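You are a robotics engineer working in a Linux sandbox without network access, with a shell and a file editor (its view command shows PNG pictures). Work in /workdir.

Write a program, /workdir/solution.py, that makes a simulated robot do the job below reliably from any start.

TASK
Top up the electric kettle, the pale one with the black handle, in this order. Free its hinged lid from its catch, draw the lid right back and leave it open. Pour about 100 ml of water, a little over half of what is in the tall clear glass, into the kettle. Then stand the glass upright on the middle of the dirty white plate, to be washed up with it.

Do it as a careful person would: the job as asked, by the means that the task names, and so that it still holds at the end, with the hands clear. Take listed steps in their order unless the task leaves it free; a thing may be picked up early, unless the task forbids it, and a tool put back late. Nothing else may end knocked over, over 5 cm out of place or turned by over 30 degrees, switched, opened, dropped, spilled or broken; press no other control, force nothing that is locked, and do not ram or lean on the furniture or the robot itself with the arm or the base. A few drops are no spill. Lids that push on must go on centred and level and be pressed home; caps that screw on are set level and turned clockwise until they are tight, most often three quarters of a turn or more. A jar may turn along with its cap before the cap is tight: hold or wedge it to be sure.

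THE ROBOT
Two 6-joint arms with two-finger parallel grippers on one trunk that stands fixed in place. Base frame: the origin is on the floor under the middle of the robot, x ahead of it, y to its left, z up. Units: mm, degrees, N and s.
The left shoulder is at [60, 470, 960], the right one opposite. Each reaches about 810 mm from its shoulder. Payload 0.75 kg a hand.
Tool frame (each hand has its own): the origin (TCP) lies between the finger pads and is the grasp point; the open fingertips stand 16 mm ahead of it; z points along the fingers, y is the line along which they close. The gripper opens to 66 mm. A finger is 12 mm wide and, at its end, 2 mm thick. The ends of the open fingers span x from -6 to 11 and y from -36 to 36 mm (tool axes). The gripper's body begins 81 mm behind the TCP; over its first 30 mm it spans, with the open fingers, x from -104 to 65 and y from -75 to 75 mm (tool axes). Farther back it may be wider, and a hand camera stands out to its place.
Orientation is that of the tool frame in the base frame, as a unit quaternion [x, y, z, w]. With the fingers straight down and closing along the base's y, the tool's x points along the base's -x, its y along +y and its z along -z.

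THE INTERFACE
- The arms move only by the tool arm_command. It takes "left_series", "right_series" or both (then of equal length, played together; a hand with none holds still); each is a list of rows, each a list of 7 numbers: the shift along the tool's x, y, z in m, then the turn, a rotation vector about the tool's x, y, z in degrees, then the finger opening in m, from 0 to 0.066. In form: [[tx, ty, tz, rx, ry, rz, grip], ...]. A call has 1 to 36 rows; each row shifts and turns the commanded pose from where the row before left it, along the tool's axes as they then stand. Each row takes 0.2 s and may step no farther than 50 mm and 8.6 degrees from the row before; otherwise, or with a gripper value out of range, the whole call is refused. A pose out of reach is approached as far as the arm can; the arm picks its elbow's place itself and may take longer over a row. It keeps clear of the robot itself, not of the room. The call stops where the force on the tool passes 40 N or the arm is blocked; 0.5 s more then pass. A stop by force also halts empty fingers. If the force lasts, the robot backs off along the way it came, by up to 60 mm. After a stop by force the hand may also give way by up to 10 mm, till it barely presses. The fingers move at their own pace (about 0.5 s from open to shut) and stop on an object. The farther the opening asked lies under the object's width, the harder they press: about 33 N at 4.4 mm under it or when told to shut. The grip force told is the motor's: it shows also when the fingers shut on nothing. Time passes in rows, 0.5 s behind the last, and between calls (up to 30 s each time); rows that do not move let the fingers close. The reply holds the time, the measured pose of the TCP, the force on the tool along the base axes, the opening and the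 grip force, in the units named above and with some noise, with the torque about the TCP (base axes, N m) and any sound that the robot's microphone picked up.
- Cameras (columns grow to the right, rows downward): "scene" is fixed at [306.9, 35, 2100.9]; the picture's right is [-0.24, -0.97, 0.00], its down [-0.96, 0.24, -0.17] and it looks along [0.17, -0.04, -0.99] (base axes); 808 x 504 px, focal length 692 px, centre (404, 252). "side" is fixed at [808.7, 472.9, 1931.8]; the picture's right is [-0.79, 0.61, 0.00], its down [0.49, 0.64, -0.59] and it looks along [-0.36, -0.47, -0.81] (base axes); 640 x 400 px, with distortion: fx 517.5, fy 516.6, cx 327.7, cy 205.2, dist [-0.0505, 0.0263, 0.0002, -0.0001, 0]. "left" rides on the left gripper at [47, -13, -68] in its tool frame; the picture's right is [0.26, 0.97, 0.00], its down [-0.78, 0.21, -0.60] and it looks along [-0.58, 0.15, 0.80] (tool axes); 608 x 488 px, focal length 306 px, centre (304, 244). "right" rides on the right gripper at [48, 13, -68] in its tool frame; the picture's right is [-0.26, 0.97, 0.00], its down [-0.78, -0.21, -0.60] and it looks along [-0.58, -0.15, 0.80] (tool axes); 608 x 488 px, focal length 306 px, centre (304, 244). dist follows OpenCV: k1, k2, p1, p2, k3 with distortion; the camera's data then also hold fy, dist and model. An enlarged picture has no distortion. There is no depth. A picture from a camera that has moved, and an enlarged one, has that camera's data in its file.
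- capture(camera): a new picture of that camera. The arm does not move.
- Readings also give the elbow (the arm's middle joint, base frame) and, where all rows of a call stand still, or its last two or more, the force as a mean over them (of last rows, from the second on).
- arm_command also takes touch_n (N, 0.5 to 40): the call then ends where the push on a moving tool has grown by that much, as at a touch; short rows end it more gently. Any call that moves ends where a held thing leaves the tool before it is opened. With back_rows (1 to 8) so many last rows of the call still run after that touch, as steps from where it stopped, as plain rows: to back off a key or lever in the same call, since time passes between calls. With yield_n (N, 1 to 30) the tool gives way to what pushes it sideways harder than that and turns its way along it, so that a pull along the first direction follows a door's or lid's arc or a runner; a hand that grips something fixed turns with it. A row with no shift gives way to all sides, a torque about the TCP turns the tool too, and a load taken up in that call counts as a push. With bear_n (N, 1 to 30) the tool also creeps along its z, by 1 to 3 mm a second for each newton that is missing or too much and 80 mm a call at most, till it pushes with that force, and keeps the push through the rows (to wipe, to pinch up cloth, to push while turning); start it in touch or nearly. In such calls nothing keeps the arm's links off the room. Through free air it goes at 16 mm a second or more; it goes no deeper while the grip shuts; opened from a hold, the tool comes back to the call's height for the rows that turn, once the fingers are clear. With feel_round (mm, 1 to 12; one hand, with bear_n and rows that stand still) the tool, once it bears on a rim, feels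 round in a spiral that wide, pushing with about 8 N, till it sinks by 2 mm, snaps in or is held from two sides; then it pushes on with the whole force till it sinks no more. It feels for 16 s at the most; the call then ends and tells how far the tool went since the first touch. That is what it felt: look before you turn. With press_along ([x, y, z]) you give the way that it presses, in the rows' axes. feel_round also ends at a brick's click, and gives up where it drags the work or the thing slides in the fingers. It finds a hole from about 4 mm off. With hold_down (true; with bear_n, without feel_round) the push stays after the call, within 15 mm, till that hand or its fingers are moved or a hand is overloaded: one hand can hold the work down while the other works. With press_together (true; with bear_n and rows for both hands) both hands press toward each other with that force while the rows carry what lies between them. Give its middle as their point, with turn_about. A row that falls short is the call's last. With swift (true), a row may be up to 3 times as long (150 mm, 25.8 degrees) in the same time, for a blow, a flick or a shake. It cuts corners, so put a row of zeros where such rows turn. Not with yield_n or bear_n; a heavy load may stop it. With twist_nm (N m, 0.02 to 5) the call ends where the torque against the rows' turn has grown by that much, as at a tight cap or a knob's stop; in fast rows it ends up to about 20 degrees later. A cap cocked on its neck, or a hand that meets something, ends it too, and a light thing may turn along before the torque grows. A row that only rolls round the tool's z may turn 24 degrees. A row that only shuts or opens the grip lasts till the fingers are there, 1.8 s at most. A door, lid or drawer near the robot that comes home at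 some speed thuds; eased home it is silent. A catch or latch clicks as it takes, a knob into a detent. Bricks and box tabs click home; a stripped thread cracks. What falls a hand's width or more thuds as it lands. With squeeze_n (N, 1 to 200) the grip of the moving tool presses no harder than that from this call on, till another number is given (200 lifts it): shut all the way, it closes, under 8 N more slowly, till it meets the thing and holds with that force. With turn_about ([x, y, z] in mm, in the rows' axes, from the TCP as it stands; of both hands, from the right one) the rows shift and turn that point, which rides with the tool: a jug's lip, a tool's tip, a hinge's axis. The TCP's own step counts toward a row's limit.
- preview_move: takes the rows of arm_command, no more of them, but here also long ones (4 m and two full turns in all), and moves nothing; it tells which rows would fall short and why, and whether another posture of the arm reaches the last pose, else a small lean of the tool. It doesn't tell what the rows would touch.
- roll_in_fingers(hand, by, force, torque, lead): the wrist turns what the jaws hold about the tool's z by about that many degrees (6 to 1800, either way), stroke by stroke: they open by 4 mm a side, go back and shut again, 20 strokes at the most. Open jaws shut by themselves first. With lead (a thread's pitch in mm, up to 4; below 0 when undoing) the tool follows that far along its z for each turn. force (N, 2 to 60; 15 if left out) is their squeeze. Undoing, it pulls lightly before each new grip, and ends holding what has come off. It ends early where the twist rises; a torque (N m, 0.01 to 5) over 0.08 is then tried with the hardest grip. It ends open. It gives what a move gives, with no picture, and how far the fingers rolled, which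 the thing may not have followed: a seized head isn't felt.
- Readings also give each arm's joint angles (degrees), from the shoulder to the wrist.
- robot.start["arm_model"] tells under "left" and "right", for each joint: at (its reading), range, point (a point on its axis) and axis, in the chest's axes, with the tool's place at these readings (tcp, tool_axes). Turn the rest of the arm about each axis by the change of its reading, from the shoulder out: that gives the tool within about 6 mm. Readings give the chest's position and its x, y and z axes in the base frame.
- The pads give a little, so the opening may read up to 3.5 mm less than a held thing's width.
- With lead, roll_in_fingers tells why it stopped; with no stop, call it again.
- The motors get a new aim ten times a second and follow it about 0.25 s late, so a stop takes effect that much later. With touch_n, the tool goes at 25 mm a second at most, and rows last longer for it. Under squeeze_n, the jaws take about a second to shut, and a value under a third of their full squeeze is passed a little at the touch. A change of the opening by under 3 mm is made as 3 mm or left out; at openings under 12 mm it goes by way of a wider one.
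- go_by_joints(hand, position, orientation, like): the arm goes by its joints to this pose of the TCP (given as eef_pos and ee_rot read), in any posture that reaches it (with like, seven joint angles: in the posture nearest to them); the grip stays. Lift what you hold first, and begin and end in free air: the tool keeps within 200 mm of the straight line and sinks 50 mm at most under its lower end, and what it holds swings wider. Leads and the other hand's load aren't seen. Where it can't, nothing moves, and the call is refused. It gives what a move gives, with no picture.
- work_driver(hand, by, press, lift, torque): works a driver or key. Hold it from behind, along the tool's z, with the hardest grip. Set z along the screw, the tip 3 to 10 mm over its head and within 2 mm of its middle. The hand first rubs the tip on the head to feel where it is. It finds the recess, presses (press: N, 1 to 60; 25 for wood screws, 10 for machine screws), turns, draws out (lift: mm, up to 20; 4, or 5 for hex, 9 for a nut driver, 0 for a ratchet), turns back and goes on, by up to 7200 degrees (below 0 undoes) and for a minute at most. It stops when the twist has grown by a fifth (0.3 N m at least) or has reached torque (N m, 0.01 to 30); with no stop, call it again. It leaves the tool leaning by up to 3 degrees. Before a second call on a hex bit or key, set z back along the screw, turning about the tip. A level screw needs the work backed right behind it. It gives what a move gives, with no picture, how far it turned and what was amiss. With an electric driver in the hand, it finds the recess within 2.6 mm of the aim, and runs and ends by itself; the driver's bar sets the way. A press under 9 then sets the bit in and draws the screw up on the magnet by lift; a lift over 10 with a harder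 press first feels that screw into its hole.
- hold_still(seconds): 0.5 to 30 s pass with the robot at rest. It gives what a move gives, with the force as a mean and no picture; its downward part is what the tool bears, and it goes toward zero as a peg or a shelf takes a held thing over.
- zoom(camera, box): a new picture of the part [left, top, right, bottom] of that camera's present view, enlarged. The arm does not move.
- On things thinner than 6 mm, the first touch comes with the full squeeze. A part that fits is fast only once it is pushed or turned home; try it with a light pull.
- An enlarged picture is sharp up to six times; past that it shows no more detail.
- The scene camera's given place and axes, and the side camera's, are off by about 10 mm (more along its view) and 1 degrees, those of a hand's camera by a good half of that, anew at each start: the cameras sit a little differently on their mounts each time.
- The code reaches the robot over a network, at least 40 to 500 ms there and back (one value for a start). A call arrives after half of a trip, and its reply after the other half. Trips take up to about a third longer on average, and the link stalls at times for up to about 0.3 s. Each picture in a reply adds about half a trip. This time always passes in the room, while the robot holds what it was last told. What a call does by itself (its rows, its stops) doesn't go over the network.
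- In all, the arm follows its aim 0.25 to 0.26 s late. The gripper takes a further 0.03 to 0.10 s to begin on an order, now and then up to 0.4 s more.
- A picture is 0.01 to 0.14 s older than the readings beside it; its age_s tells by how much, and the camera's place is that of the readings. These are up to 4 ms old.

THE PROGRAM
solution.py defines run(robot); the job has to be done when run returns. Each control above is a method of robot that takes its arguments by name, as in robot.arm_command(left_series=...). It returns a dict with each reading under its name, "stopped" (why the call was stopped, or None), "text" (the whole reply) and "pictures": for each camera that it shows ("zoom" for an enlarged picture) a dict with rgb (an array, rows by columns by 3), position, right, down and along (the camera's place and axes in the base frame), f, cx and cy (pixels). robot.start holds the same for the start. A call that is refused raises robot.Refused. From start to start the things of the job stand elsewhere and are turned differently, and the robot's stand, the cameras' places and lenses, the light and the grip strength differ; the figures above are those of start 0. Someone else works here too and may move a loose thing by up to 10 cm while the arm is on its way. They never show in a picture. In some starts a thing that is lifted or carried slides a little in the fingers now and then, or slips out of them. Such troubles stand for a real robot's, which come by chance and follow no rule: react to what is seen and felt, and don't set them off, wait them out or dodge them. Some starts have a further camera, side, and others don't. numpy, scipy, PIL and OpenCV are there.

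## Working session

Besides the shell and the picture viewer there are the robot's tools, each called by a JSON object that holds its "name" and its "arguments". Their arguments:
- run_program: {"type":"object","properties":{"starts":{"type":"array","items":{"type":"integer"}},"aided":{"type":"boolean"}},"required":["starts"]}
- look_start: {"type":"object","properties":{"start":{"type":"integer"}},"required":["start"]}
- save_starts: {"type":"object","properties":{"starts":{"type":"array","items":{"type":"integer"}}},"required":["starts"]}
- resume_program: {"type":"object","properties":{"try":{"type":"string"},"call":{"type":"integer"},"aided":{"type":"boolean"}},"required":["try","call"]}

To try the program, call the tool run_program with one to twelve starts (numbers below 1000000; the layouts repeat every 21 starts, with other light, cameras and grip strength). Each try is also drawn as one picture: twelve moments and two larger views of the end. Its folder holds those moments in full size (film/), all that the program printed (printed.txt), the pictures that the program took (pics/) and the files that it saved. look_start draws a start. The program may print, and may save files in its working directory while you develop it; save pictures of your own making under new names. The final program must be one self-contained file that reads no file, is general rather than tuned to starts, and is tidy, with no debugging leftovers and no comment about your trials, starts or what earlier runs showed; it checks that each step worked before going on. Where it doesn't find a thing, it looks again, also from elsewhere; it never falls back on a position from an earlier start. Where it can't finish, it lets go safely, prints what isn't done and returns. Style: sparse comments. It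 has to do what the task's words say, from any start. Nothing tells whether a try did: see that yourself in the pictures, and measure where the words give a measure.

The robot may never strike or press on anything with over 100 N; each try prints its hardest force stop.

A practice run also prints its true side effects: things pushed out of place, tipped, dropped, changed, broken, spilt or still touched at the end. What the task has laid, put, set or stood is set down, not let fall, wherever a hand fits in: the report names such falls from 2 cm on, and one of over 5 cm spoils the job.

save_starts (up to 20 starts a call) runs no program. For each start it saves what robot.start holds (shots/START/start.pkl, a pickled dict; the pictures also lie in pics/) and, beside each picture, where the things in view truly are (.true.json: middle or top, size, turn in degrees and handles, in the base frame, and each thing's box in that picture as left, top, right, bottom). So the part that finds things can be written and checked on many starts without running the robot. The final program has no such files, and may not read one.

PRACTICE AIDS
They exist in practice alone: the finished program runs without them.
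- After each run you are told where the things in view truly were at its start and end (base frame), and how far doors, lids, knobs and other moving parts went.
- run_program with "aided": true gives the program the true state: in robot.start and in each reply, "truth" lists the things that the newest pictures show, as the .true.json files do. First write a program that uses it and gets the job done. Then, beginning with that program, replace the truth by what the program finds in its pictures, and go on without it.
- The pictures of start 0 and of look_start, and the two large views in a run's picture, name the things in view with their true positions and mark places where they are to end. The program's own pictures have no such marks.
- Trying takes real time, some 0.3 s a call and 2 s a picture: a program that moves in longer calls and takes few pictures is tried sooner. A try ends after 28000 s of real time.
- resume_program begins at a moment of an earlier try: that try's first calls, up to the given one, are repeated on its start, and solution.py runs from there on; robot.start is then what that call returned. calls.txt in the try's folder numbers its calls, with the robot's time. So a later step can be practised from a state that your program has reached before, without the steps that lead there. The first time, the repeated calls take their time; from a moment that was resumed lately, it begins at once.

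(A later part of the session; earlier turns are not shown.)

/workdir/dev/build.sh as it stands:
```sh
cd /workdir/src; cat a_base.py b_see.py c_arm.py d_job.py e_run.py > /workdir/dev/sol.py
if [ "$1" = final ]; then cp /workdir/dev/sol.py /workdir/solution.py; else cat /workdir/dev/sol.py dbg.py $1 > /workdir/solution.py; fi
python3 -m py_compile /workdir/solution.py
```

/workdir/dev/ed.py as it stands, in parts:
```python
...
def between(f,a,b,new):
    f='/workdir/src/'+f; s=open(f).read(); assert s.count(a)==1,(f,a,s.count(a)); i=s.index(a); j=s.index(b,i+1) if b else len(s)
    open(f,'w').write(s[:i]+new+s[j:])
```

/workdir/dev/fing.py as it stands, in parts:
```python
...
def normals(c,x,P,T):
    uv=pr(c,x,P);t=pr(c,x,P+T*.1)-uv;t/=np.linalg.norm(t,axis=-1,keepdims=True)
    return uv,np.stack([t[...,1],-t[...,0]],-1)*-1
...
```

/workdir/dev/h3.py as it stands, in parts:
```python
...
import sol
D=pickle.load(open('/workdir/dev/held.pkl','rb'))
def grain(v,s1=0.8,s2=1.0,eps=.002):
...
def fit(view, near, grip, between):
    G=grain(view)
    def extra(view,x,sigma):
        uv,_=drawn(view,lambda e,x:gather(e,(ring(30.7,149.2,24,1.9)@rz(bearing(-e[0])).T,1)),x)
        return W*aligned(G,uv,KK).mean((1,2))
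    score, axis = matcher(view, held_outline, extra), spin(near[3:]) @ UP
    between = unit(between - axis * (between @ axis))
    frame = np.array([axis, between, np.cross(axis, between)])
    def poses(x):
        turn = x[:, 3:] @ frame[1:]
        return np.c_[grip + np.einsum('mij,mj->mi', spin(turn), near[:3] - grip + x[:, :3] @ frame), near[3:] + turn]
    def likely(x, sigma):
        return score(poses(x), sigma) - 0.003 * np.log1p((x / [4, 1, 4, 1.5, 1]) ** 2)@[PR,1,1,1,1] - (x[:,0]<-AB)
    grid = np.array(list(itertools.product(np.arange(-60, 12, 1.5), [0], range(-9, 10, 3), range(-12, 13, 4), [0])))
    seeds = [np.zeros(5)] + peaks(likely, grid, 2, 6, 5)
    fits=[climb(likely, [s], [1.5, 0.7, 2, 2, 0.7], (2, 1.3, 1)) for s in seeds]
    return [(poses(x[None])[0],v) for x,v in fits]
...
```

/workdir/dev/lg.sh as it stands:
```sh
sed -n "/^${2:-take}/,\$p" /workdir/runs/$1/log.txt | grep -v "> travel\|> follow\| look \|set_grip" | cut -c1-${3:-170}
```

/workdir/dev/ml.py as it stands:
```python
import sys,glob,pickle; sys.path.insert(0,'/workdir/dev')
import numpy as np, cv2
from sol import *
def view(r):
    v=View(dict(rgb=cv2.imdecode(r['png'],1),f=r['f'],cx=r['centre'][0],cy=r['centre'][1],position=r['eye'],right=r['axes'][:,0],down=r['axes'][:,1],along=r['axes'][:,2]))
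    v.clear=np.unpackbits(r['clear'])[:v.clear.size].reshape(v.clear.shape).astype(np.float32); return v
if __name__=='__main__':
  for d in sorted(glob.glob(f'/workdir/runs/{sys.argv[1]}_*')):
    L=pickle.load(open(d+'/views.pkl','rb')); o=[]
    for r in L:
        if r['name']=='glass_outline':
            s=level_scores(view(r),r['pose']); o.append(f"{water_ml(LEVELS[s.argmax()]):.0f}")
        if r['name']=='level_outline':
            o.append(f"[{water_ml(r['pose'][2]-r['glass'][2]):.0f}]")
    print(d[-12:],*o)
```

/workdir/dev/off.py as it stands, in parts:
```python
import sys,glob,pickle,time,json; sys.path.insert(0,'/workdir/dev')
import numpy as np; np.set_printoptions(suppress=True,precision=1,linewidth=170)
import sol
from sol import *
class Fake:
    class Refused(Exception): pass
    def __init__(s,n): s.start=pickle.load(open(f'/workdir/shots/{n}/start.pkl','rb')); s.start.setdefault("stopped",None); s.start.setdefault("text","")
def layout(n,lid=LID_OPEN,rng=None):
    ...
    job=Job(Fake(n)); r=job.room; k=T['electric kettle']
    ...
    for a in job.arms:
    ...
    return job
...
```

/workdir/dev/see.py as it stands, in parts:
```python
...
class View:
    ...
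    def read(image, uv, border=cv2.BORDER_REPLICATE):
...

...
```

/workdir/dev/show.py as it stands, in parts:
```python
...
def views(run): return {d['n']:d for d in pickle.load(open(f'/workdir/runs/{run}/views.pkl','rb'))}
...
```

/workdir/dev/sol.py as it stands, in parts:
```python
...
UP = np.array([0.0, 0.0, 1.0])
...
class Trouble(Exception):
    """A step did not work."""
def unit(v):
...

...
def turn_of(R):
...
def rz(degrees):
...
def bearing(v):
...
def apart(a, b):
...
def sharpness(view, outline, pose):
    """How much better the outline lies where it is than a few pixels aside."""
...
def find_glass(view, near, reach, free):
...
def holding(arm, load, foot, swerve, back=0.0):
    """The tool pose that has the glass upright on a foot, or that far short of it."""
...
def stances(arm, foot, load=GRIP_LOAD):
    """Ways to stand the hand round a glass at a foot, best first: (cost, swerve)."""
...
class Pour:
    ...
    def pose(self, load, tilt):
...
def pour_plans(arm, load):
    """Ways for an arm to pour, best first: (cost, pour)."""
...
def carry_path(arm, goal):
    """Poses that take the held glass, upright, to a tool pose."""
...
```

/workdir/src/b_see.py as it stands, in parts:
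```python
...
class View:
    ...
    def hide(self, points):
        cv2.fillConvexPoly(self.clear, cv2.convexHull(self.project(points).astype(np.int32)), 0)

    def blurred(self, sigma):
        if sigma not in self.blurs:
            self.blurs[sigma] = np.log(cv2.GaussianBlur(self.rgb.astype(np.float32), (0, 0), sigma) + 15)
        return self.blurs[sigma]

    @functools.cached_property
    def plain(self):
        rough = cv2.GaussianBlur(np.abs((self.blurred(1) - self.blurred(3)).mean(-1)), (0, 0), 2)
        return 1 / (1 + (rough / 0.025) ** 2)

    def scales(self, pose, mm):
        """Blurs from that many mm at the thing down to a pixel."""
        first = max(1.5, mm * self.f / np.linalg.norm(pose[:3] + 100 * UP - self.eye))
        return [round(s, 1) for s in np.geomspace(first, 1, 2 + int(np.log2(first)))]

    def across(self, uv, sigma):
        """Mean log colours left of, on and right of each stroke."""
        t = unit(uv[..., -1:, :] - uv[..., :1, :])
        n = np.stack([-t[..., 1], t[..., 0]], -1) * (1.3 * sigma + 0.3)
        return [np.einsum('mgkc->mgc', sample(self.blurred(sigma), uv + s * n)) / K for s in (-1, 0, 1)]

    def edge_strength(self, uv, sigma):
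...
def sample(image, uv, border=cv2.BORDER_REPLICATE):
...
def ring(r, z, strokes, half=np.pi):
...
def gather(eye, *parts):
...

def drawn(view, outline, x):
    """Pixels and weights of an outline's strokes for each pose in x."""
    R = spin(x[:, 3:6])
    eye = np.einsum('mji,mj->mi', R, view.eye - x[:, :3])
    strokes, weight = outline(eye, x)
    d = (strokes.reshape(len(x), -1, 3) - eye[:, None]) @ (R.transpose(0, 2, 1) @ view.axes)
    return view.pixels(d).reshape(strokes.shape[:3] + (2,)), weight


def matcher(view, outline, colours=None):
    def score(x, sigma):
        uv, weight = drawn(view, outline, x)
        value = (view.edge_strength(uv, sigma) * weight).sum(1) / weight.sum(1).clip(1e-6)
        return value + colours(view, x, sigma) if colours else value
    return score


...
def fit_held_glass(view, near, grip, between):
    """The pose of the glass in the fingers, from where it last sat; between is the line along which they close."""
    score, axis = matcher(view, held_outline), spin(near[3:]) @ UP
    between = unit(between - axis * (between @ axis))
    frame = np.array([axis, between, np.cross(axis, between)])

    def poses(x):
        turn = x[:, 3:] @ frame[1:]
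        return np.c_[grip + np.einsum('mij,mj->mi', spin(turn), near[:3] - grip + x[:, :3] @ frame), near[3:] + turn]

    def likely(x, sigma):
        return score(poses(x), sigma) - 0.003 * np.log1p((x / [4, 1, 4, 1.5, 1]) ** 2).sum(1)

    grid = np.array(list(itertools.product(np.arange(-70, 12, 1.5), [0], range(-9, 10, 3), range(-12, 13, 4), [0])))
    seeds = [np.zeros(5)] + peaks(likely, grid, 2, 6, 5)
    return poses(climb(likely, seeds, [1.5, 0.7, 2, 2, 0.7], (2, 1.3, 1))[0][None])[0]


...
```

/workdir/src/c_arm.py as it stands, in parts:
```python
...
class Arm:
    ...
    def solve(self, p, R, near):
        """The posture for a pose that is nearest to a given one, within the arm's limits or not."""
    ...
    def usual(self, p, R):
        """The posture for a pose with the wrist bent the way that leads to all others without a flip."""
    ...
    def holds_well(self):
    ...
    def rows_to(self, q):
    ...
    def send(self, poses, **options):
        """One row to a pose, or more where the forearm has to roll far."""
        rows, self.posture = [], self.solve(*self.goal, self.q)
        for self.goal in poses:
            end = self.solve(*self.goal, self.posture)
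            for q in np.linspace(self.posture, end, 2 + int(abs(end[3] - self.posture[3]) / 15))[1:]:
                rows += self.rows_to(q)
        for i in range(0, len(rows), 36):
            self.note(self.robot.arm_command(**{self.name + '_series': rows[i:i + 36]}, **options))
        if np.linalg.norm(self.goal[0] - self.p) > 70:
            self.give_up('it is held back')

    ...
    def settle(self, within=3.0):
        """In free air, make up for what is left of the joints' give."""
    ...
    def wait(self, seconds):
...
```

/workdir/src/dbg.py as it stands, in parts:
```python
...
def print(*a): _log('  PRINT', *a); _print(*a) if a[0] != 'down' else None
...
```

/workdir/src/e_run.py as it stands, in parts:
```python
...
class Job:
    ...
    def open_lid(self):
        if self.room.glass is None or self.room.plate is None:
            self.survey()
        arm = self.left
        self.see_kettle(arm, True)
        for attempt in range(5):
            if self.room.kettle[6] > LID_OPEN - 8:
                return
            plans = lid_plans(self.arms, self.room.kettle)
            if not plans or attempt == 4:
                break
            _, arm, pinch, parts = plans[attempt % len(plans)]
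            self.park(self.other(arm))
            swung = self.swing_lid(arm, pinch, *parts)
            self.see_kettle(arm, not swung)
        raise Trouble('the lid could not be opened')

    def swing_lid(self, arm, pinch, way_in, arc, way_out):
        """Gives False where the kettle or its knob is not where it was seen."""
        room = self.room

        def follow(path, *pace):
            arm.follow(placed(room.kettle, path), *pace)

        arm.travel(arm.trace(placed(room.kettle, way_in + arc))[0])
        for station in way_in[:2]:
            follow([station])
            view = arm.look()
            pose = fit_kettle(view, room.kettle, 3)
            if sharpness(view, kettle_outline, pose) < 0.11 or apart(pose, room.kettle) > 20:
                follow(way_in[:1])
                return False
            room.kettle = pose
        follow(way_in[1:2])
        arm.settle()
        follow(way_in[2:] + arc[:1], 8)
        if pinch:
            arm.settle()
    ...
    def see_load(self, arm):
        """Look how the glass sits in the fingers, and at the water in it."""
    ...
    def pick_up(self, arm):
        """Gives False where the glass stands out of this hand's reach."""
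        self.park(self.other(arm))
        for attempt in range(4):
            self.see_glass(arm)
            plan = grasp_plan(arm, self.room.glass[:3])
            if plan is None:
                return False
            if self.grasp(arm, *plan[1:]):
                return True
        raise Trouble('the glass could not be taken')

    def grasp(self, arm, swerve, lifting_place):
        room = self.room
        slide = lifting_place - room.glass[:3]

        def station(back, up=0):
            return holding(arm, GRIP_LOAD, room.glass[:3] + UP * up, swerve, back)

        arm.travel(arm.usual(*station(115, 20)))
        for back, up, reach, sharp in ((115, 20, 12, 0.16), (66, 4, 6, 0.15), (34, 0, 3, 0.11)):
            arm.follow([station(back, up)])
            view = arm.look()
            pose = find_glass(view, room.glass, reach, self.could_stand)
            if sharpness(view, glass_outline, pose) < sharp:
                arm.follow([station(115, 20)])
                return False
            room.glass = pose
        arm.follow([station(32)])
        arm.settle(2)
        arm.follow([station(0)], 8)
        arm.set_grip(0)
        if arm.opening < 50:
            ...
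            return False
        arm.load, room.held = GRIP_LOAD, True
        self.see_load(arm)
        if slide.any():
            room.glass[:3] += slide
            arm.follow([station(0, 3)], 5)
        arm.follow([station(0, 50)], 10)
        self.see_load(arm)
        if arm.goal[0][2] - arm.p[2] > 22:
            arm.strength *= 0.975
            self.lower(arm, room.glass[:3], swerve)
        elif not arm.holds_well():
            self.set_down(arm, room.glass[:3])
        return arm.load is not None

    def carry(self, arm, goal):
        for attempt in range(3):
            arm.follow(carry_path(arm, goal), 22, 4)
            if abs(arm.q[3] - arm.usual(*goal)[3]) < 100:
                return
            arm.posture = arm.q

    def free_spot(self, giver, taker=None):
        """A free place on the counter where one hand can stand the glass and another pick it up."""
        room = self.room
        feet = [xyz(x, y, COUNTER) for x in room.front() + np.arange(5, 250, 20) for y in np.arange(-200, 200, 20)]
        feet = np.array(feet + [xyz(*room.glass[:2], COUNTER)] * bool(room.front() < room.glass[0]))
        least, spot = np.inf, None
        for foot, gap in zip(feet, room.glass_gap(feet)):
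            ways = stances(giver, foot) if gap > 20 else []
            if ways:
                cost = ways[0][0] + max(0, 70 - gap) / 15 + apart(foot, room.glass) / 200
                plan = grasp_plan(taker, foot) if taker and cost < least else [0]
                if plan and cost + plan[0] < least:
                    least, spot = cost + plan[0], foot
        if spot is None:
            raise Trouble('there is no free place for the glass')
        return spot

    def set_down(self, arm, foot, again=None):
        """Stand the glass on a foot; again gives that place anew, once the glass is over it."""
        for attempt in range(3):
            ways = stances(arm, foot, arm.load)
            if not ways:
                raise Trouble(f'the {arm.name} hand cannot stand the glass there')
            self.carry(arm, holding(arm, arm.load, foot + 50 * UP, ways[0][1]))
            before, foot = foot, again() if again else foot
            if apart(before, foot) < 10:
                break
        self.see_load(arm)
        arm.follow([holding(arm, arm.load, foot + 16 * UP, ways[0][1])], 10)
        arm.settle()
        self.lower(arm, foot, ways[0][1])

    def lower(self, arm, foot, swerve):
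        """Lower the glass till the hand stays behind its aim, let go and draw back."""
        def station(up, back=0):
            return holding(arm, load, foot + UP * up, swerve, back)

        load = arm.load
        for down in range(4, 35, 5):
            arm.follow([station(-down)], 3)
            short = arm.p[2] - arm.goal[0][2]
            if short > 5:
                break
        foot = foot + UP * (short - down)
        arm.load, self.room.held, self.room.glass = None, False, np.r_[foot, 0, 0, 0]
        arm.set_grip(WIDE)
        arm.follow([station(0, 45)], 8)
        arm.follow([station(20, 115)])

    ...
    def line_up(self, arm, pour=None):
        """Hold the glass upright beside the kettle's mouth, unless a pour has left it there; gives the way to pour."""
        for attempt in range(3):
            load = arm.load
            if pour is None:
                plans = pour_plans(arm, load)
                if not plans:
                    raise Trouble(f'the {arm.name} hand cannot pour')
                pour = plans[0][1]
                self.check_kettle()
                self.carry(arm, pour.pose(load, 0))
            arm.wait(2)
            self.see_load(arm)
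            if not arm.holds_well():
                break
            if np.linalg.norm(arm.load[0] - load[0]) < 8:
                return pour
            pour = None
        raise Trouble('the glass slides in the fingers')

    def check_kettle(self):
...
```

```bash
cd /workdir; python3 - <<'E'
import sys; sys.path.insert(0,'/workdir/dev'); from ed import *
sub('b_see.py','''    def scales(self, pose, mm):
''','''    @functools.cached_property
    def grain(self):
        """The direction of edges however faint, as vectors at twice the angle of their normals."""
        gx, gy = (cv2.Sobel(self.blurred(0.8), cv2.CV_32F, *order, scale=1 / 8) for order in ((1, 0), (0, 1)))
        parts = cv2.GaussianBlur(np.stack([gx * gx - gy * gy, 2 * gx * gy, gx * gx + gy * gy], -1).mean(2), (0, 0), 1)
        return parts[..., :2] / (parts[..., 2:] + 4e-6)

    def scales(self, pose, mm):
''')
sub('b_see.py','''def drawn(view, outline, x):
''','''def far_rim(eye, x):
    return gather(eye, (ring(30.7, 149.2, 24, 1.9) @ rz(bearing(-eye[0])).T, 1))


def rim_grain(view, x, sigma):
    """The glass's rim is faint among bright highlights, but the picture's grain runs along it."""
    uv, _ = drawn(view, far_rim, x)
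    u, v = np.moveaxis(unit(uv[..., -1:, :] - uv[..., :1, :]), -1, 0)
    along = (sample(view.grain, uv, cv2.BORDER_CONSTANT) * np.stack([v * v - u * u, -2 * u * v], -1)).sum(-1)
    return 0.18 * (along.clip(0) ** 6).mean((1, 2))


def drawn(view, outline, x):
''')
sub('b_see.py','''matcher(view, held_outline), spin''','''matcher(view, held_outline, rim_grain), spin''')
sub('b_see.py','''- 0.003 * np.log1p((x / [4, 1, 4, 1.5, 1]) ** 2).sum(1)''','''- 0.003 * np.log1p((x / [4, 1, 4, 1.5, 1]) ** 2) @ [2, 1, 1, 1, 1] - (x[:, 0] < -61)''')
sub('b_see.py','np.arange(-70, 12, 1.5)','np.arange(-60, 12, 1.5)')
sub('b_see.py','''def matcher(view, outline, colours=None):''','''def matcher(view, outline, extra=None):''')
sub('b_see.py','''value + colours(view, x, sigma) if colours else value''','''value + extra(view, x, sigma) if extra else value''')

sub('c_arm.py','''        """One row to a pose, or more where the forearm has to roll far."""
        rows, self.posture = [], self.solve(*self.goal, self.q)
        for self.goal in poses:
            end = self.solve(*self.goal, self.posture)
            for q in np.linspace(self.posture, end, 2 + int(abs(end[3] - self.posture[3]) / 15))[1:]:
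                rows += self.rows_to(q)
''','''        """One row to a pose, or more, turning the joints evenly, where the hand or the forearm has far to go."""
        rows, self.posture = [], self.solve(*self.goal, self.q)
        for p, R in poses:
            q = self.solve(p, R, self.posture)
            size = max(np.linalg.norm(p - self.goal[0]) / 40, np.linalg.norm(turn_of(R.T @ self.goal[1])) / 7.5,
                       abs(q[3] - self.posture[3]) / 15)
            for posture in np.linspace(self.posture, q, 2 + int(size))[1:]:
                rows += self.rows_to(posture)
            self.goal = p, R
''')

between('e_run.py','''        if arm.goal[0][2] - arm.p[2] > 22:''','''    def free_spot(''','''        stalled = arm.goal[0][2] - arm.p[2] > 22
        if stalled:
            arm.strength *= 0.975
        if stalled or not arm.holds_well():
            self.lower(arm, room.glass[:3], swerve)
        return arm.load is not None

    def carry(self, arm, goal):
        """Take the glass to a tool pose, looking at it on the way; gives False where it has slid and is not there."""
        for attempt in range(3):
            path, foot = carry_path(arm, goal), arm.load[0]
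            for part in np.array_split(np.arange(len(path)), 1 + len(path) // 14):
                arm.follow([path[i] for i in part], 22, 4)
                self.see_load(arm)
                if np.linalg.norm(arm.load[0] - foot) > 15 and part[-1] < len(path) - 1:
                    return False
            if abs(arm.q[3] - arm.usual(*goal)[3]) < 100:
                return True
        return False

''')
between('e_run.py','''        for attempt in range(3):
            ways = stances(arm, foot, arm.load)''','''        arm.follow([holding(arm, arm.load, foot + 16''','''        for attempt in range(4):
            ways = stances(arm, foot, arm.load)
            if not ways:
                break
            there = self.carry(arm, holding(arm, arm.load, foot + 50 * UP, ways[0][1]))
            before, foot = foot, again() if again else foot
            if there and apart(before, foot) < 10:
                arm.follow([holding(arm, arm.load, foot + 16 * UP, ways[0][1])], 10)
                arm.settle()
                return self.lower(arm, foot, ways[0][1])
        raise Trouble(f'the {arm.name} hand cannot stand the glass there')
@@''')
s=open('/workdir/src/e_run.py').read()
i=s.index('@@'); j=s.index('\n    def lower(')
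open('/workdir/src/e_run.py','w').write(s[:i]+s[j:])
sub('e_run.py','''        foot = foot + UP * (short - down)
        arm.load, self.room.held, self.room.glass = None, False, np.r_[foot, 0, 0, 0]
''','''        arm.load, self.room.held, self.room.glass = None, False, np.r_[foot, 0, 0, 0]
        foot = foot + UP * (short - down)
''')
between('e_run.py','''        for attempt in range(3):
            load = arm.load
''','''        raise Trouble('the glass slides in the fingers')''','''        for attempt in range(4):
            load, there = arm.load, True
            if pour is None:
                plans = pour_plans(arm, load)
                if not plans:
                    raise Trouble(f'the {arm.name} hand cannot pour')
                pour = plans[0][1]
                self.check_kettle()
                there = self.carry(arm, pour.pose(load, 0))
            arm.wait(2)
            self.see_load(arm)
            if not arm.holds_well():
                break
            if there and np.linalg.norm(arm.load[0] - load[0]) < 8:
                return pour
            pour = None
''')
E
sed -n '/def set_down/,/# ---- pouring/p' src/e_run.py
```

```text
    def set_down(self, arm, foot, again=None):
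        """Stand the glass on a foot; again gives that place anew, once the glass is over it."""
        for attempt in range(4):
            ways = stances(arm, foot, arm.load)
            if not ways:
                break
            there = self.carry(arm, holding(arm, arm.load, foot + 50 * UP, ways[0][1]))
            before, foot = foot, again() if again else foot
            if there and apart(before, foot) < 10:
                arm.follow([holding(arm, arm.load, foot + 16 * UP, ways[0][1])], 10)
                arm.settle()
                return self.lower(arm, foot, ways[0][1])
        raise Trouble(f'the {arm.name} hand cannot stand the glass there')

    def lower(self, arm, foot, swerve):
        """Lower the glass till the hand stays behind its aim, let go and draw back."""
        def station(up, back=0):
            return holding(arm, load, foot + UP * up, swerve, back)

        load = arm.load
        for down in range(4, 35, 5):
            arm.follow([station(-down)], 3)
            short = arm.p[2] - arm.goal[0][2]
            if short > 5:
                break
        arm.load, self.room.held, self.room.glass = None, False, np.r_[foot, 0, 0, 0]
        foot = foot + UP * (short - down)
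        arm.set_grip(WIDE)
        arm.follow([station(0, 45)], 8)
        arm.follow([station(20, 115)])

    # ---- pouring
```

```bash
cd /workdir; sh dev/build.sh; cat > dev/mv.py <<'E'
import sys,glob,pickle,numpy as np
n=0
for d in sorted(glob.glob('/workdir/runs/0*_start*')):
    try: R=pickle.load(open(d+'/rec.pkl','rb'))
    except Exception: continue
    n+=1; last={}; held=False
    for i,r in enumerate(R):
        held=held or r['load'] is not None
        for k,t in r['T'].items():
            c=np.array(t.get('centre',[0,0,0]),float)
            if k in last and k!='kettle lid' and not(k=='tall glass' and held) and np.linalg.norm(c-last[k])>14: print(d[-12:],i,k,last[k],c)
            last[k]=c
print(n)
E
python3 dev/mv.py; sh dev/lg.sh 028_start53 top_up 200 | head -16
```

```text
s/012_start8 82 mug [770.  40. 957.] [ 750. -668.  957.]
/022_start42 112 electric kettle [ 588.  182. 1008.] [ 603.  169. 1008.]
/022_start42 112 kettle switch [501. 135. 932.] [528. 104. 932.]
/022_start42 113 electric kettle [ 603.  169. 1008.] [ 591.  201. 1008.]
/022_start42 113 kettle switch [528. 104. 932.] [504. 153. 932.]
64
top_up
take left
pick_up left
see_glass left
  #28 glass_outline [614.6   1.9 911.8   0.    0.    0. ] sharp 0.27 err [-1.4  1.9  1.8] tilt 0
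grasp left 0 [584.7  53.9 911.8]
  #30 glass_outline [613.5   2.3 911.8   0.    0.    0. ] sharp 0.21 err [-2.5  2.3  1.8] tilt 0
  #32 glass_outline [613.8   2.3 910.8   0.    0.    0. ] sharp 0.23 err [-2.2  2.3  0.8] tilt 0
  #34 glass_outline [614.5   2.9 910.    0.    0.    0. ] sharp 0.08 err [-1.5  2.9 -0. ] tilt 0
see_glass left
  #36 glass_outline [615.6   1.3 911.1   0.    0.    0. ] sharp 0.28 err [-0.4  1.3  1.1] tilt 0
grasp left 0 [585.7  53.3 911.1]
  #38 glass_outline [613.8   2.7 910.8   0.    0.    0. ] sharp 0.20 err [-2.2  2.7  0.8] tilt 0
  #40 glass_outline [613.5   2.2 911.1   0.    0.    0. ] sharp 0.23 err [-2.5  2.2  1.1] tilt 0
  #42 glass_outline [613.4   2.4 909.3   0.    0.    0. ] sharp 0.14 err [-2.6  2.4 -0.7] tilt 0
  -> settle ('left', ([-40.3,  37.2,  79.6,   0.5, -12.6,  -0.4]), ([-0.3, -0.9, -0.5]), ([-0.2, -0.2, -0.2]), 'lead', ([ 1.9, 13.6, -4.3]))
```

```bash
cd /workdir/dev; cat > g1.py <<'E'
from off import *
from ml import view
import re,collections
S=collections.defaultdict(list); N=collections.defaultdict(list); rng=np.random.default_rng(0)
for d in sorted(glob.glob('/workdir/runs/02[258]_*')):
    L=pickle.load(open(d+'/views.pkl','rb'))
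    for a,r in zip(L,L[1:]):
        if r['name']=='glass_outline' and 'p' in a:
            dist=apart(a['p'],r['pose']); k=0 if dist<48 else 1 if dist<85 else 2 if dist<135 and a['p'][2]<1030 else 3
            v=view(r); t=np.array(r['T']['tall glass']['centre'],float)
            if apart(t,r['pose'])>15: continue
            S[k].append(sharpness(v,glass_outline,r['pose']))
            if k<3 and rng.random()<.6:
                # null: look for the glass where it is not
                u=unit((r['pose'][:3]-a['p'])*[1,1,0]); s=np.cross(u,UP); off=u*rng.uniform(0,60)+s*rng.uniform(-1,1)*(20+dist*.4)
                if np.linalg.norm(off)>25:
                    p=find_glass(v,r['pose']+np.r_[off,0,0,0],(3,6,12)[k],lambda x:np.ones(len(x),bool))
                    if apart(p,r['pose'])>8: N[k].append(sharpness(v,glass_outline,p))
for k in range(4): print(k,len(S[k]),(np.sort(S[k])[:10]*100),np.median(S[k]).round(2),'null',len(N[k]),np.sort(N[k])[-6:]*100)
E
python3 g1.py
```

```text
0 63 [ 8.5 11.6 12.8 13.3 13.8 13.9 14.3 14.9 15.9 15.9] 0.19 null 24 [ 8.7  8.8  8.9  9.7 10.6 12.2]
1 65 [14.3 15.7 17.3 17.7 18.7 19.  19.3 19.5 19.6 19.8] 0.23 null 30 [ 9.3  9.6  9.8 10.3 10.6 12.5]
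2 64 [16.1 16.8 18.5 19.8 20.  20.3 20.4 20.4 20.4 20.5] 0.23 null 29 [12.3 12.9 14.4 15.  21.  21.9]
3 116 [12.5 22.7 22.8 23.2 23.3 23.6 24.4 24.5 24.6 24.8] 0.29 null 0 []
```

```bash
cd /workdir; python3 - <<'E'
import sys; sys.path.insert(0,'/workdir/dev'); from ed import *
sub('e_run.py','if self.grasp(arm, *plan[1:]):','if self.grasp(arm, *plan[1:], strict=0.85 ** attempt):')
sub('e_run.py','''    def grasp(self, arm, swerve, lifting_place):
''','''    def grasp(self, arm, swerve, lifting_place, strict):
        """Close in on the glass, look by look, and lift it; gives False where it is not there or not held well."""
''')
sub('e_run.py','((115, 20, 12, 0.16), (66, 4, 6, 0.15), (34, 0, 3, 0.11))','((115, 20, 12, 0.155), (66, 4, 6, 0.14), (34, 0, 3, 0.11))')
sub('e_run.py','if sharpness(view, glass_outline, pose) < sharp:','if sharpness(view, glass_outline, pose) < sharp * strict:')
sub('e_run.py','swung = self.swing_lid(arm, pinch, *parts)','swung = self.swing_lid(arm, pinch, *parts, strict=0.85 ** attempt)')
sub('e_run.py','def swing_lid(self, arm, pinch, way_in, arc, way_out):','def swing_lid(self, arm, pinch, way_in, arc, way_out, strict):')
sub('e_run.py','if sharpness(view, kettle_outline, pose) < 0.11 or','if sharpness(view, kettle_outline, pose) < 0.11 * strict or')
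E
sh dev/build.sh; cp -r src src_v28
```

```text
(no output)
```

{"name": "run_program", "arguments": {"starts": [1000,1001,1002,1003,1004,1005,1006,1007,1008,1009,1010,1011]}}

```text
start 1000: the program ran to its end; ended at 557 s after 232 calls; force stops 0; side effects: none; picture: runs/029_start1000/film.png
truly, at the start (base frame, mm): kettle lid middle [557.0, 201.0, 1109.0], turned to -0.0 degrees (shut 0.0, open 82.0); tall glass middle [578.0, 3.0, 985.0], turned 148.0 degrees; electric kettle middle [531.0, 212.0, 1008.0], turned 159.0 degrees; plate top [530.0, -270.0, 916.0], turned -90.0 degrees; kettle switch middle [544.0, 310.0, 932.0], turned to -0.0 degrees (shut 0.0, open 14.0); dinner plate middle [530.0, -270.0, 922.0], turned -90.0 degrees; dish brush middle [660.0, -455.0, 930.0], turned -82.0 degrees
truly, at the end (base frame, mm): kettle lid middle [505.0, 225.0, 1166.0], turned to 81.8 degrees (shut 0.0, open 82.0); tall glass middle [529.0, -270.0, 991.0], turned 90.0 degrees; electric kettle middle [525.0, 218.0, 1008.0], turned 158.0 degrees; plate top [530.0, -270.0, 916.0], turned -90.0 degrees; kettle switch middle [539.0, 316.0, 932.0], turned to 0.0 degrees (shut 0.0, open 14.0); dinner plate middle [530.0, -270.0, 922.0], turned -90.0 degrees; dish brush middle [660.0, -455.0, 930.0], turned -82.0 degrees
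truly, parts that move: kettle lid turns from 0 (shut) to 82 (open) degrees: -0 at the start, -0 to 82 on the way, 81.8 at the end; kettle switch turns from 0 (shut) to 14 (open) degrees: -0 at the start, -0 to -0 on the way, 0 at the end; dial turns from 0 (shut) to 355 (open) degrees: 0 at the start, 0 to 0 on the way, 0 at the end
TROUBLE the left arm did not get there: out of reach swing_lid:l grasp:l 168ml 168ml tip:l 61ml(t78.6 m66) set_down:l TROUBLE the left arm did not get there: out of reach grasp:r set_down:r

start 1001: the program ran to its end; ended at 565 s after 256 calls; force stops 0; side effects: none; picture: runs/029_start1001/film.png
truly, at the start (base frame, mm): kettle lid middle [565.0, 278.0, 1109.0], turned to -0.0 degrees (shut 0.0, open 82.0); tall glass middle [645.0, -33.0, 985.0], turned 136.0 degrees; electric kettle middle [537.0, 285.0, 1008.0], turned 168.0 degrees; plate top [530.0, -270.0, 916.0], turned -90.0 degrees; kettle switch middle [534.0, 384.0, 932.0], turned to -0.0 degrees (shut 0.0, open 14.0); dinner plate middle [530.0, -270.0, 922.0], turned -90.0 degrees; dish brush middle [660.0, -455.0, 930.0], turned -82.0 degrees
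truly, at the end (base frame, mm): kettle lid middle [513.0, 289.0, 1166.0], turned to 81.8 degrees (shut 0.0, open 82.0); tall glass middle [530.0, -274.0, 991.0], turned 130.0 degrees; electric kettle middle [534.0, 285.0, 1008.0], turned 167.0 degrees; plate top [530.0, -270.0, 916.0], turned -90.0 degrees; kettle switch middle [532.0, 384.0, 932.0], turned to 0.0 degrees (shut 0.0, open 14.0); dinner plate middle [530.0, -270.0, 922.0], turned -90.0 degrees; dish brush middle [660.0, -455.0, 930.0], turned -82.0 degrees
truly, parts that move: kettle lid turns from 0 (shut) to 82 (open) degrees: -0 at the start, -0 to 82 on the way, 81.8 at the end; kettle switch turns from 0 (shut) to 14 (open) degrees: -0 at the start, -0 to -0 on the way, 0 at the end; dial turns from 0 (shut) to 355 (open) degrees: 0 at the start, 0 to 0 on the way, 0 at the end
swing_lid:l grasp:r set_down:r grasp:l 168ml 168ml tip:l 79ml(t79.2 m61) tip:l 50ml(t80.4 m51) set_down:l grasp:r set_down:r

start 1002: the program ran to its end; ended at 299 s after 153 calls; force stops 0; side effects: none; picture: runs/029_start1002/film.png
truly, at the start (base frame, mm): kettle lid middle [409.0, 105.0, 1109.0], turned to -0.0 degrees (shut 0.0, open 82.0); tall glass middle [487.0, -61.0, 985.0], turned -113.0 degrees; electric kettle middle [425.0, 128.0, 1008.0], turned 57.0 degrees; plate top [430.0, -270.0, 916.0], turned -90.0 degrees; dinner plate middle [430.0, -270.0, 922.0], turned -90.0 degrees; dish brush middle [560.0, -455.0, 930.0], turned -82.0 degrees; dial middle [570.0, 670.0, 958.0], turned to 0.0 degrees (shut 0.0, open 355.0); fork middle [625.0, -455.0, 921.0], turned -87.0 degrees; kitchen timer middle [570.0, 670.0, 927.0], turned -65.0 degrees; cutlery drawer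 middle [489.0, -369.0, 774.0], slid to 0.0 (shut 0.0, open 420.0)
truly, at the end (base frame, mm): kettle lid middle [435.0, 144.0, 1166.0], turned to 82.0 degrees (shut 0.0, open 82.0); tall glass middle [431.0, -272.0, 991.0], turned -158.0 degrees; electric kettle middle [423.0, 126.0, 1008.0], turned 57.0 degrees; plate top [430.0, -270.0, 916.0], turned -90.0 degrees; dish brush middle [560.0, -455.0, 930.0], turned -82.0 degrees; dinner plate middle [430.0, -270.0, 922.0], turned -90.0 degrees; dial middle [570.0, 670.0, 958.0], turned to 0.0 degrees (shut 0.0, open 355.0); fork middle [625.0, -455.0, 921.0], turned -87.0 degrees; kitchen timer middle [570.0, 670.0, 927.0], turned -65.0 degrees
truly, parts that move: kettle lid turns from 0 (shut) to 82 (open) degrees: -0 at the start, -0 to 82 on the way, 82 at the end; dial turns from 0 (shut) to 355 (open) degrees: 0 at the start, 0 to 0 on the way, 0 at the end; cutlery drawer slides from 0 (shut) to 420 (open) mm: 0 at the start, 0 to 0 on the way, 0 at the end; kettle switch turns from 0 (shut) to 14 (open) degrees: -0 at the start, -0 to -0 on the way, 0 at the end
swing_lid:l grasp:r 166ml 166ml tip:r 71ml(t78.9 m64) set_down:r

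start 1003: the program ran to its end; ended at 640 s after 310 calls; force stops 0; side effects: spilled 5 ml or g; something was spilt; picture: runs/029_start1003/film.png
truly, at the start (base frame, mm): kettle lid middle [369.0, 92.0, 1109.0], turned to -0.0 degrees (shut 0.0, open 82.0); tall glass middle [532.0, -69.0, 985.0], turned -117.0 degrees; electric kettle middle [361.0, 65.0, 1008.0], turned -105.0 degrees; plate top [430.0, -320.0, 916.0], turned -90.0 degrees; dinner plate middle [430.0, -320.0, 922.0], turned -90.0 degrees; dish brush middle [560.0, -505.0, 930.0], turned -82.0 degrees; dial middle [570.0, 620.0, 958.0], turned to 0.0 degrees (shut 0.0, open 355.0); kitchen timer middle [570.0, 620.0, 927.0], turned -65.0 degrees; fork middle [625.0, -505.0, 921.0], turned -87.0 degrees; cutlery drawer middle [489.0, -418.0, 774.0], slid to 0.0 (shut 0.0, open 420.0)
truly, at the end (base frame, mm): kettle lid middle [355.0, 45.0, 1166.0], turned to 81.9 degrees (shut 0.0, open 82.0); tall glass middle [427.0, -322.0, 991.0], turned -102.0 degrees; electric kettle middle [360.0, 67.0, 1008.0], turned -105.0 degrees; plate top [430.0, -320.0, 916.0], turned -90.0 degrees; dinner plate middle [430.0, -320.0, 922.0], turned -90.0 degrees; dish brush middle [560.0, -505.0, 930.0], turned -82.0 degrees; dial middle [570.0, 620.0, 958.0], turned to 0.0 degrees (shut 0.0, open 355.0); kitchen timer middle [570.0, 620.0, 927.0], turned -65.0 degrees; fork middle [625.0, -505.0, 921.0], turned -87.0 degrees
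truly, parts that move: kettle lid turns from 0 (shut) to 82 (open) degrees: -0 at the start, -0 to 82 on the way, 81.9 at the end; dial turns from 0 (shut) to 355 (open) degrees: 0 at the start, 0 to 0 on the way, 0 at the end; cutlery drawer slides from 0 (shut) to 420 (open) mm: 0 at the start, 0 to 0 on the way, 0 at the end; kettle switch turns from 0 (shut) to 14 (open) degrees: -0 at the start, -0 to -0 on the way, 0 at the end
swing_lid:l grasp:r set_down:r grasp:l TROUBLE the left arm did not get there: stopped in row 9 (left hand): the held thing left the tool; the comman TROUBLE the glass has left the fingers grasp:l 167ml 167ml tip:l 54ml(t79.0 m63) set_down:l grasp:r TROUBLE the right arm did not get there: stopped in row 7 (right hand): the held thing left the tool; the comm TROUBLE the glass has left the fingers grasp:l set_down:l grasp:r set_down:r

start 1004: the program ran to its end; ended at 422 s after 223 calls; force stops 0; side effects: none; picture: runs/029_start1004/film.png
truly, at the start (base frame, mm): kettle lid middle [530.0, 213.0, 1109.0], turned to -0.0 degrees (shut 0.0, open 82.0); tall glass middle [604.0, -50.0, 985.0], turned 76.0 degrees; electric kettle middle [547.0, 191.0, 1008.0], turned -50.0 degrees; plate top [530.0, -270.0, 916.0], turned -90.0 degrees; dinner plate middle [530.0, -270.0, 922.0], turned -90.0 degrees; dish brush middle [660.0, -455.0, 930.0], turned -82.0 degrees
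truly, at the end (base frame, mm): kettle lid middle [565.0, 172.0, 1166.0], turned to 81.8 degrees (shut 0.0, open 82.0); tall glass middle [529.0, -271.0, 991.0], turned 62.0 degrees; electric kettle middle [550.0, 188.0, 1008.0], turned -49.0 degrees; plate top [530.0, -270.0, 916.0], turned -90.0 degrees; dinner plate middle [530.0, -270.0, 922.0], turned -90.0 degrees; dish brush middle [660.0, -455.0, 930.0], turned -82.0 degrees
truly, parts that move: kettle lid turns from 0 (shut) to 82 (open) degrees: -0 at the start, -0 to 82 on the way, 81.8 at the end; kettle switch turns from 0 (shut) to 14 (open) degrees: -0 at the start, -0 to -0 on the way, 0 at the end; dial turns from 0 (shut) to 355 (open) degrees: 0 at the start, 0 to 0 on the way, 0 at the end
swing_lid:l grasp:r set_down:r grasp:l 170ml 170ml tip:l 63ml(t78.6 m66) set_down:l grasp:r set_down:r

start 1005: the program ran to its end; ended at 309 s after 152 calls; force stops 0; side effects: none; picture: runs/029_start1005/film.png
truly, at the start (base frame, mm): kettle lid middle [475.0, 115.0, 1109.0], turned to -0.0 degrees (shut 0.0, open 82.0); tall glass middle [441.0, -75.0, 985.0], turned -99.0 degrees; electric kettle middle [476.0, 143.0, 1008.0], turned 88.0 degrees; plate top [430.0, -320.0, 916.0], turned -90.0 degrees; dinner plate middle [430.0, -320.0, 922.0], turned -90.0 degrees; dish brush middle [560.0, -505.0, 930.0], turned -82.0 degrees; dial middle [570.0, 620.0, 958.0], turned to 0.0 degrees (shut 0.0, open 355.0); kitchen timer middle [570.0, 620.0, 927.0], turned -65.0 degrees; fork middle [625.0, -505.0, 921.0], turned -87.0 degrees; cutlery drawer middle [489.0, -418.0, 774.0], slid to 0.0 (shut 0.0, open 420.0)
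truly, at the end (base frame, mm): kettle lid middle [476.0, 164.0, 1166.0], turned to 82.0 degrees (shut 0.0, open 82.0); tall glass middle [429.0, -321.0, 991.0], turned -161.0 degrees; electric kettle middle [476.0, 143.0, 1008.0], turned 89.0 degrees; plate top [430.0, -320.0, 916.0], turned -90.0 degrees; dinner plate middle [430.0, -320.0, 922.0], turned -90.0 degrees; dish brush middle [560.0, -505.0, 930.0], turned -82.0 degrees; dial middle [570.0, 620.0, 958.0], turned to 0.0 degrees (shut 0.0, open 355.0); kitchen timer middle [570.0, 620.0, 927.0], turned -65.0 degrees; fork middle [625.0, -505.0, 921.0], turned -87.0 degrees
truly, parts that move: kettle lid turns from 0 (shut) to 82 (open) degrees: -0 at the start, -0 to 82 on the way, 82 at the end; dial turns from 0 (shut) to 355 (open) degrees: 0 at the start, 0 to 0 on the way, 0 at the end; cutlery drawer slides from 0 (shut) to 420 (open) mm: 0 at the start, 0 to 0 on the way, 0 at the end; kettle switch turns from 0 (shut) to 14 (open) degrees: -0 at the start, -0 to -0 on the way, 0 at the end
swing_lid:l grasp:r 171ml 171ml tip:r 70ml(t78.1 m70) set_down:r

start 1006: the program ran to its end; ended at 311 s after 149 calls; force stops 0; side effects: none; picture: runs/029_start1006/film.png
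truly, at the start (base frame, mm): kettle lid middle [459.0, -8.0, 1109.0], turned to -0.0 degrees (shut 0.0, open 82.0); tall glass middle [390.0, -185.0, 985.0], turned -13.0 degrees; electric kettle middle [450.0, 18.0, 1008.0], turned 111.0 degrees; plate top [430.0, -370.0, 916.0], turned -90.0 degrees; dinner plate middle [430.0, -370.0, 922.0], turned -90.0 degrees; dial middle [570.0, 570.0, 958.0], turned to 0.0 degrees (shut 0.0, open 355.0); dish brush middle [560.0, -555.0, 930.0], turned -82.0 degrees; kitchen timer middle [570.0, 570.0, 927.0], turned -65.0 degrees; fork middle [625.0, -555.0, 921.0], turned -87.0 degrees
truly, at the end (base frame, mm): kettle lid middle [445.0, 42.0, 1166.0], turned to 81.9 degrees (shut 0.0, open 82.0); tall glass middle [426.0, -375.0, 991.0], turned 4.0 degrees; electric kettle middle [453.0, 22.0, 1008.0], turned 110.0 degrees; plate top [430.0, -370.0, 916.0], turned -90.0 degrees; dinner plate middle [430.0, -370.0, 922.0], turned -90.0 degrees; dial middle [570.0, 570.0, 958.0], turned to 0.0 degrees (shut 0.0, open 355.0); kitchen timer middle [570.0, 570.0, 927.0], turned -65.0 degrees; dish brush middle [560.0, -555.0, 930.0], turned -82.0 degrees
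truly, parts that move: kettle lid turns from 0 (shut) to 82 (open) degrees: -0 at the start, -0 to 82 on the way, 81.9 at the end; dial turns from 0 (shut) to 355 (open) degrees: 0 at the start, 0 to 0 on the way, 0 at the end; kettle switch turns from 0 (shut) to 14 (open) degrees: -0 at the start, -0 to -0 on the way, 0 at the end
swing_lid:r grasp:r 170ml 170ml tip:r 72ml(t78.2 m69) set_down:r

start 1007: the program ran to its end; ended at 397 s after 171 calls; force stops 0; side effects: none; picture: runs/029_start1007/film.png
truly, at the start (base frame, mm): kettle lid middle [382.0, 110.0, 1109.0], turned to -0.0 degrees (shut 0.0, open 82.0); tall glass middle [481.0, -110.0, 985.0], turned -89.0 degrees; electric kettle middle [410.0, 109.0, 1008.0], turned 1.0 degrees; plate top [430.0, -370.0, 916.0], turned -90.0 degrees; dinner plate middle [430.0, -370.0, 922.0], turned -90.0 degrees; dial middle [570.0, 570.0, 958.0], turned to 0.0 degrees (shut 0.0, open 355.0); dish brush middle [560.0, -555.0, 930.0], turned -82.0 degrees; kitchen timer middle [570.0, 570.0, 927.0], turned -65.0 degrees; fork middle [625.0, -555.0, 921.0], turned -87.0 degrees; cutlery drawer middle [489.0, -468.0, 774.0], slid to 0.0 (shut 0.0, open 420.0)
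truly, at the end (base frame, mm): kettle lid middle [435.0, 109.0, 1166.0], turned to 81.8 degrees (shut 0.0, open 82.0); tall glass middle [429.0, -370.0, 991.0], turned -139.0 degrees; electric kettle middle [413.0, 109.0, 1008.0], turned 0.0 degrees; plate top [430.0, -370.0, 916.0], turned -90.0 degrees; dinner plate middle [430.0, -370.0, 922.0], turned -90.0 degrees; dial middle [570.0, 570.0, 958.0], turned to 0.0 degrees (shut 0.0, open 355.0); dish brush middle [560.0, -555.0, 930.0], turned -82.0 degrees; kitchen timer middle [570.0, 570.0, 927.0], turned -65.0 degrees; fork middle [625.0, -555.0, 921.0], turned -87.0 degrees
truly, parts that move: kettle lid turns from 0 (shut) to 82 (open) degrees: -0 at the start, -0 to 82 on the way, 81.8 at the end; dial turns from 0 (shut) to 355 (open) degrees: 0 at the start, 0 to 0 on the way, 0 at the end; cutlery drawer slides from 0 (shut) to 420 (open) mm: 0 at the start, 0 to 0 on the way, 0 at the end; kettle switch turns from 0 (shut) to 14 (open) degrees: -0 at the start, -0 to -0 on the way, 0 at the end
swing_lid:l! swing_lid:l grasp:r 172ml 172ml tip:r 74ml(t78.6 m66) set_down:r

start 1008: the program ran to its end; ended at 590 s after 283 calls; force stops 0; side effects: none; picture: runs/029_start1008/film.png
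truly, at the start (base frame, mm): kettle lid middle [582.0, 210.0, 1109.0], turned to -0.0 degrees (shut 0.0, open 82.0); tall glass middle [626.0, -21.0, 985.0], turned -46.0 degrees; electric kettle middle [588.0, 182.0, 1008.0], turned -76.0 degrees; plate top [558.0, -247.0, 916.0], turned -84.0 degrees; dinner plate middle [558.0, -247.0, 922.0], turned -84.0 degrees
truly, at the end (base frame, mm): kettle lid middle [604.0, 156.0, 1166.0], turned to 82.0 degrees (shut 0.0, open 82.0); tall glass middle [559.0, -248.0, 991.0], turned -72.0 degrees; electric kettle middle [596.0, 176.0, 1008.0], turned -69.0 degrees; plate top [558.0, -247.0, 916.0], turned -84.0 degrees; dinner plate middle [558.0, -247.0, 922.0], turned -84.0 degrees
truly, parts that move: kettle lid turns from 0 (shut) to 82 (open) degrees: -0 at the start, -0 to 82 on the way, 82 at the end; kettle switch turns from 0 (shut) to 14 (open) degrees: -0 at the start, -0 to -0 on the way, 0 at the end; dial turns from 0 (shut) to 355 (open) degrees: 0 at the start, 0 to 0 on the way, 0 at the end
swing_lid:l grasp:l 169ml 169ml tip:l 81ml(t78.4 m68) TROUBLE the kettle or its lid has moved set_down:l grasp:l 64ml(t78.4 m68) set_down:l grasp:r set_down:r

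start 1009: the program ran to its end; ended at 589 s after 291 calls; force stops 1, the hardest at 40 N; side effects: none; picture: runs/029_start1009/film.png
truly, at the start (base frame, mm): kettle lid middle [589.0, 206.0, 1109.0], turned to -0.0 degrees (shut 0.0, open 82.0); tall glass middle [591.0, -119.0, 985.0], turned 101.0 degrees; electric kettle middle [580.0, 179.0, 1008.0], turned -106.0 degrees; plate top [530.0, -370.0, 916.0], turned -90.0 degrees; dinner plate middle [530.0, -370.0, 922.0], turned -90.0 degrees; kettle switch middle [481.0, 182.0, 932.0], turned to -0.0 degrees (shut 0.0, open 14.0); dial middle [670.0, 570.0, 958.0], turned to 0.0 degrees (shut 0.0, open 355.0); dish brush middle [660.0, -555.0, 930.0], turned -82.0 degrees; kitchen timer middle [670.0, 570.0, 927.0], turned -65.0 degrees
truly, at the end (base frame, mm): kettle lid middle [575.0, 158.0, 1166.0], turned to 82.0 degrees (shut 0.0, open 82.0); tall glass middle [530.0, -374.0, 991.0], turned 85.0 degrees; electric kettle middle [580.0, 179.0, 1008.0], turned -106.0 degrees; plate top [530.0, -370.0, 916.0], turned -90.0 degrees; dinner plate middle [530.0, -370.0, 922.0], turned -90.0 degrees; dial middle [670.0, 570.0, 958.0], turned to 0.0 degrees (shut 0.0, open 355.0)
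truly, parts that move: kettle lid turns from 0 (shut) to 82 (open) degrees: -0 at the start, -0 to 82 on the way, 82 at the end; kettle switch turns from 0 (shut) to 14 (open) degrees: -0 at the start, -0 to -0 on the way, 0 at the end; dial turns from 0 (shut) to 355 (open) degrees: 0 at the start, 0 to 0 on the way, 0 at the end
swing_lid:l grasp:r set_down:r grasp:l! grasp:l TROUBLE the left arm did not get there: stopped in row 5 (left hand): the force on the tool passed its limit a set_down:l grasp:l 166ml 166ml tip:l 53ml(t78.9 m63) set_down:l grasp:r set_down:r

start 1010: the program ran to its end; ended at 493 s after 234 calls; force stops 0; side effects: none; picture: runs/029_start1010/film.png
truly, at the start (base frame, mm): kettle lid middle [524.0, 277.0, 1109.0], turned to -0.0 degrees (shut 0.0, open 82.0); tall glass middle [577.0, -19.0, 985.0], turned 53.0 degrees; electric kettle middle [501.0, 260.0, 1008.0], turned -141.0 degrees; plate top [530.0, -270.0, 916.0], turned -90.0 degrees; kettle switch middle [422.0, 321.0, 932.0], turned to -0.0 degrees (shut 0.0, open 14.0); dinner plate middle [530.0, -270.0, 922.0], turned -90.0 degrees; dish brush middle [660.0, -455.0, 930.0], turned -82.0 degrees
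truly, at the end (base frame, mm): kettle lid middle [481.0, 247.0, 1166.0], turned to 81.9 degrees (shut 0.0, open 82.0); tall glass middle [530.0, -271.0, 991.0], turned -2.0 degrees; electric kettle middle [498.0, 260.0, 1008.0], turned -144.0 degrees; plate top [530.0, -270.0, 916.0], turned -90.0 degrees; kettle switch middle [422.0, 324.0, 932.0], turned to 0.0 degrees (shut 0.0, open 14.0); dinner plate middle [530.0, -270.0, 922.0], turned -90.0 degrees; dish brush middle [660.0, -455.0, 930.0], turned -82.0 degrees
truly, parts that move: kettle lid turns from 0 (shut) to 82 (open) degrees: -0 at the start, -0 to 82 on the way, 81.9 at the end; kettle switch turns from 0 (shut) to 14 (open) degrees: -0 at the start, -0 to -0 on the way, 0 at the end; cutlery drawer slides from 0 (shut) to 420 (open) mm: 0 at the start, 0 to 0 on the way, 0 at the end; dial turns from 0 (shut) to 355 (open) degrees: 0 at the start, 0 to 0 on the way, 0 at the end
swing_lid:l grasp:l 160ml 160ml tip:l 53ml(t79.9 m55) set_down:l grasp:r! grasp:r set_down:r

start 1011: the program ran to its end; ended at 448 s after 228 calls; force stops 0; side effects: none; picture: runs/029_start1011/film.png
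truly, at the start (base frame, mm): kettle lid middle [585.0, 238.0, 1109.0], turned to -0.0 degrees (shut 0.0, open 82.0); tall glass middle [559.0, 33.0, 985.0], turned 123.0 degrees; electric kettle middle [609.0, 223.0, 1008.0], turned -30.0 degrees; plate top [580.0, -220.0, 916.0], turned -90.0 degrees; dinner plate middle [580.0, -220.0, 922.0], turned -90.0 degrees
truly, at the end (base frame, mm): kettle lid middle [633.0, 211.0, 1166.0], turned to 81.9 degrees (shut 0.0, open 82.0); tall glass middle [581.0, -219.0, 991.0], turned 94.0 degrees; electric kettle middle [614.0, 221.0, 1008.0], turned -29.0 degrees; plate top [580.0, -220.0, 916.0], turned -90.0 degrees
truly, parts that move: kettle lid turns from 0 (shut) to 82 (open) degrees: -0 at the start, -0 to 81.9 on the way, 81.9 at the end; kettle switch turns from 0 (shut) to 14 (open) degrees: -0 at the start, -0 to -0 on the way, 0 at the end
swing_lid:l grasp:l! grasp:l 156ml 156ml tip:l 69ml(t79.8 m56) tip:l 46ml(t81.7 m41) TROUBLE the left arm did not get there: out of reach set_down:l grasp:r set_down:r
```

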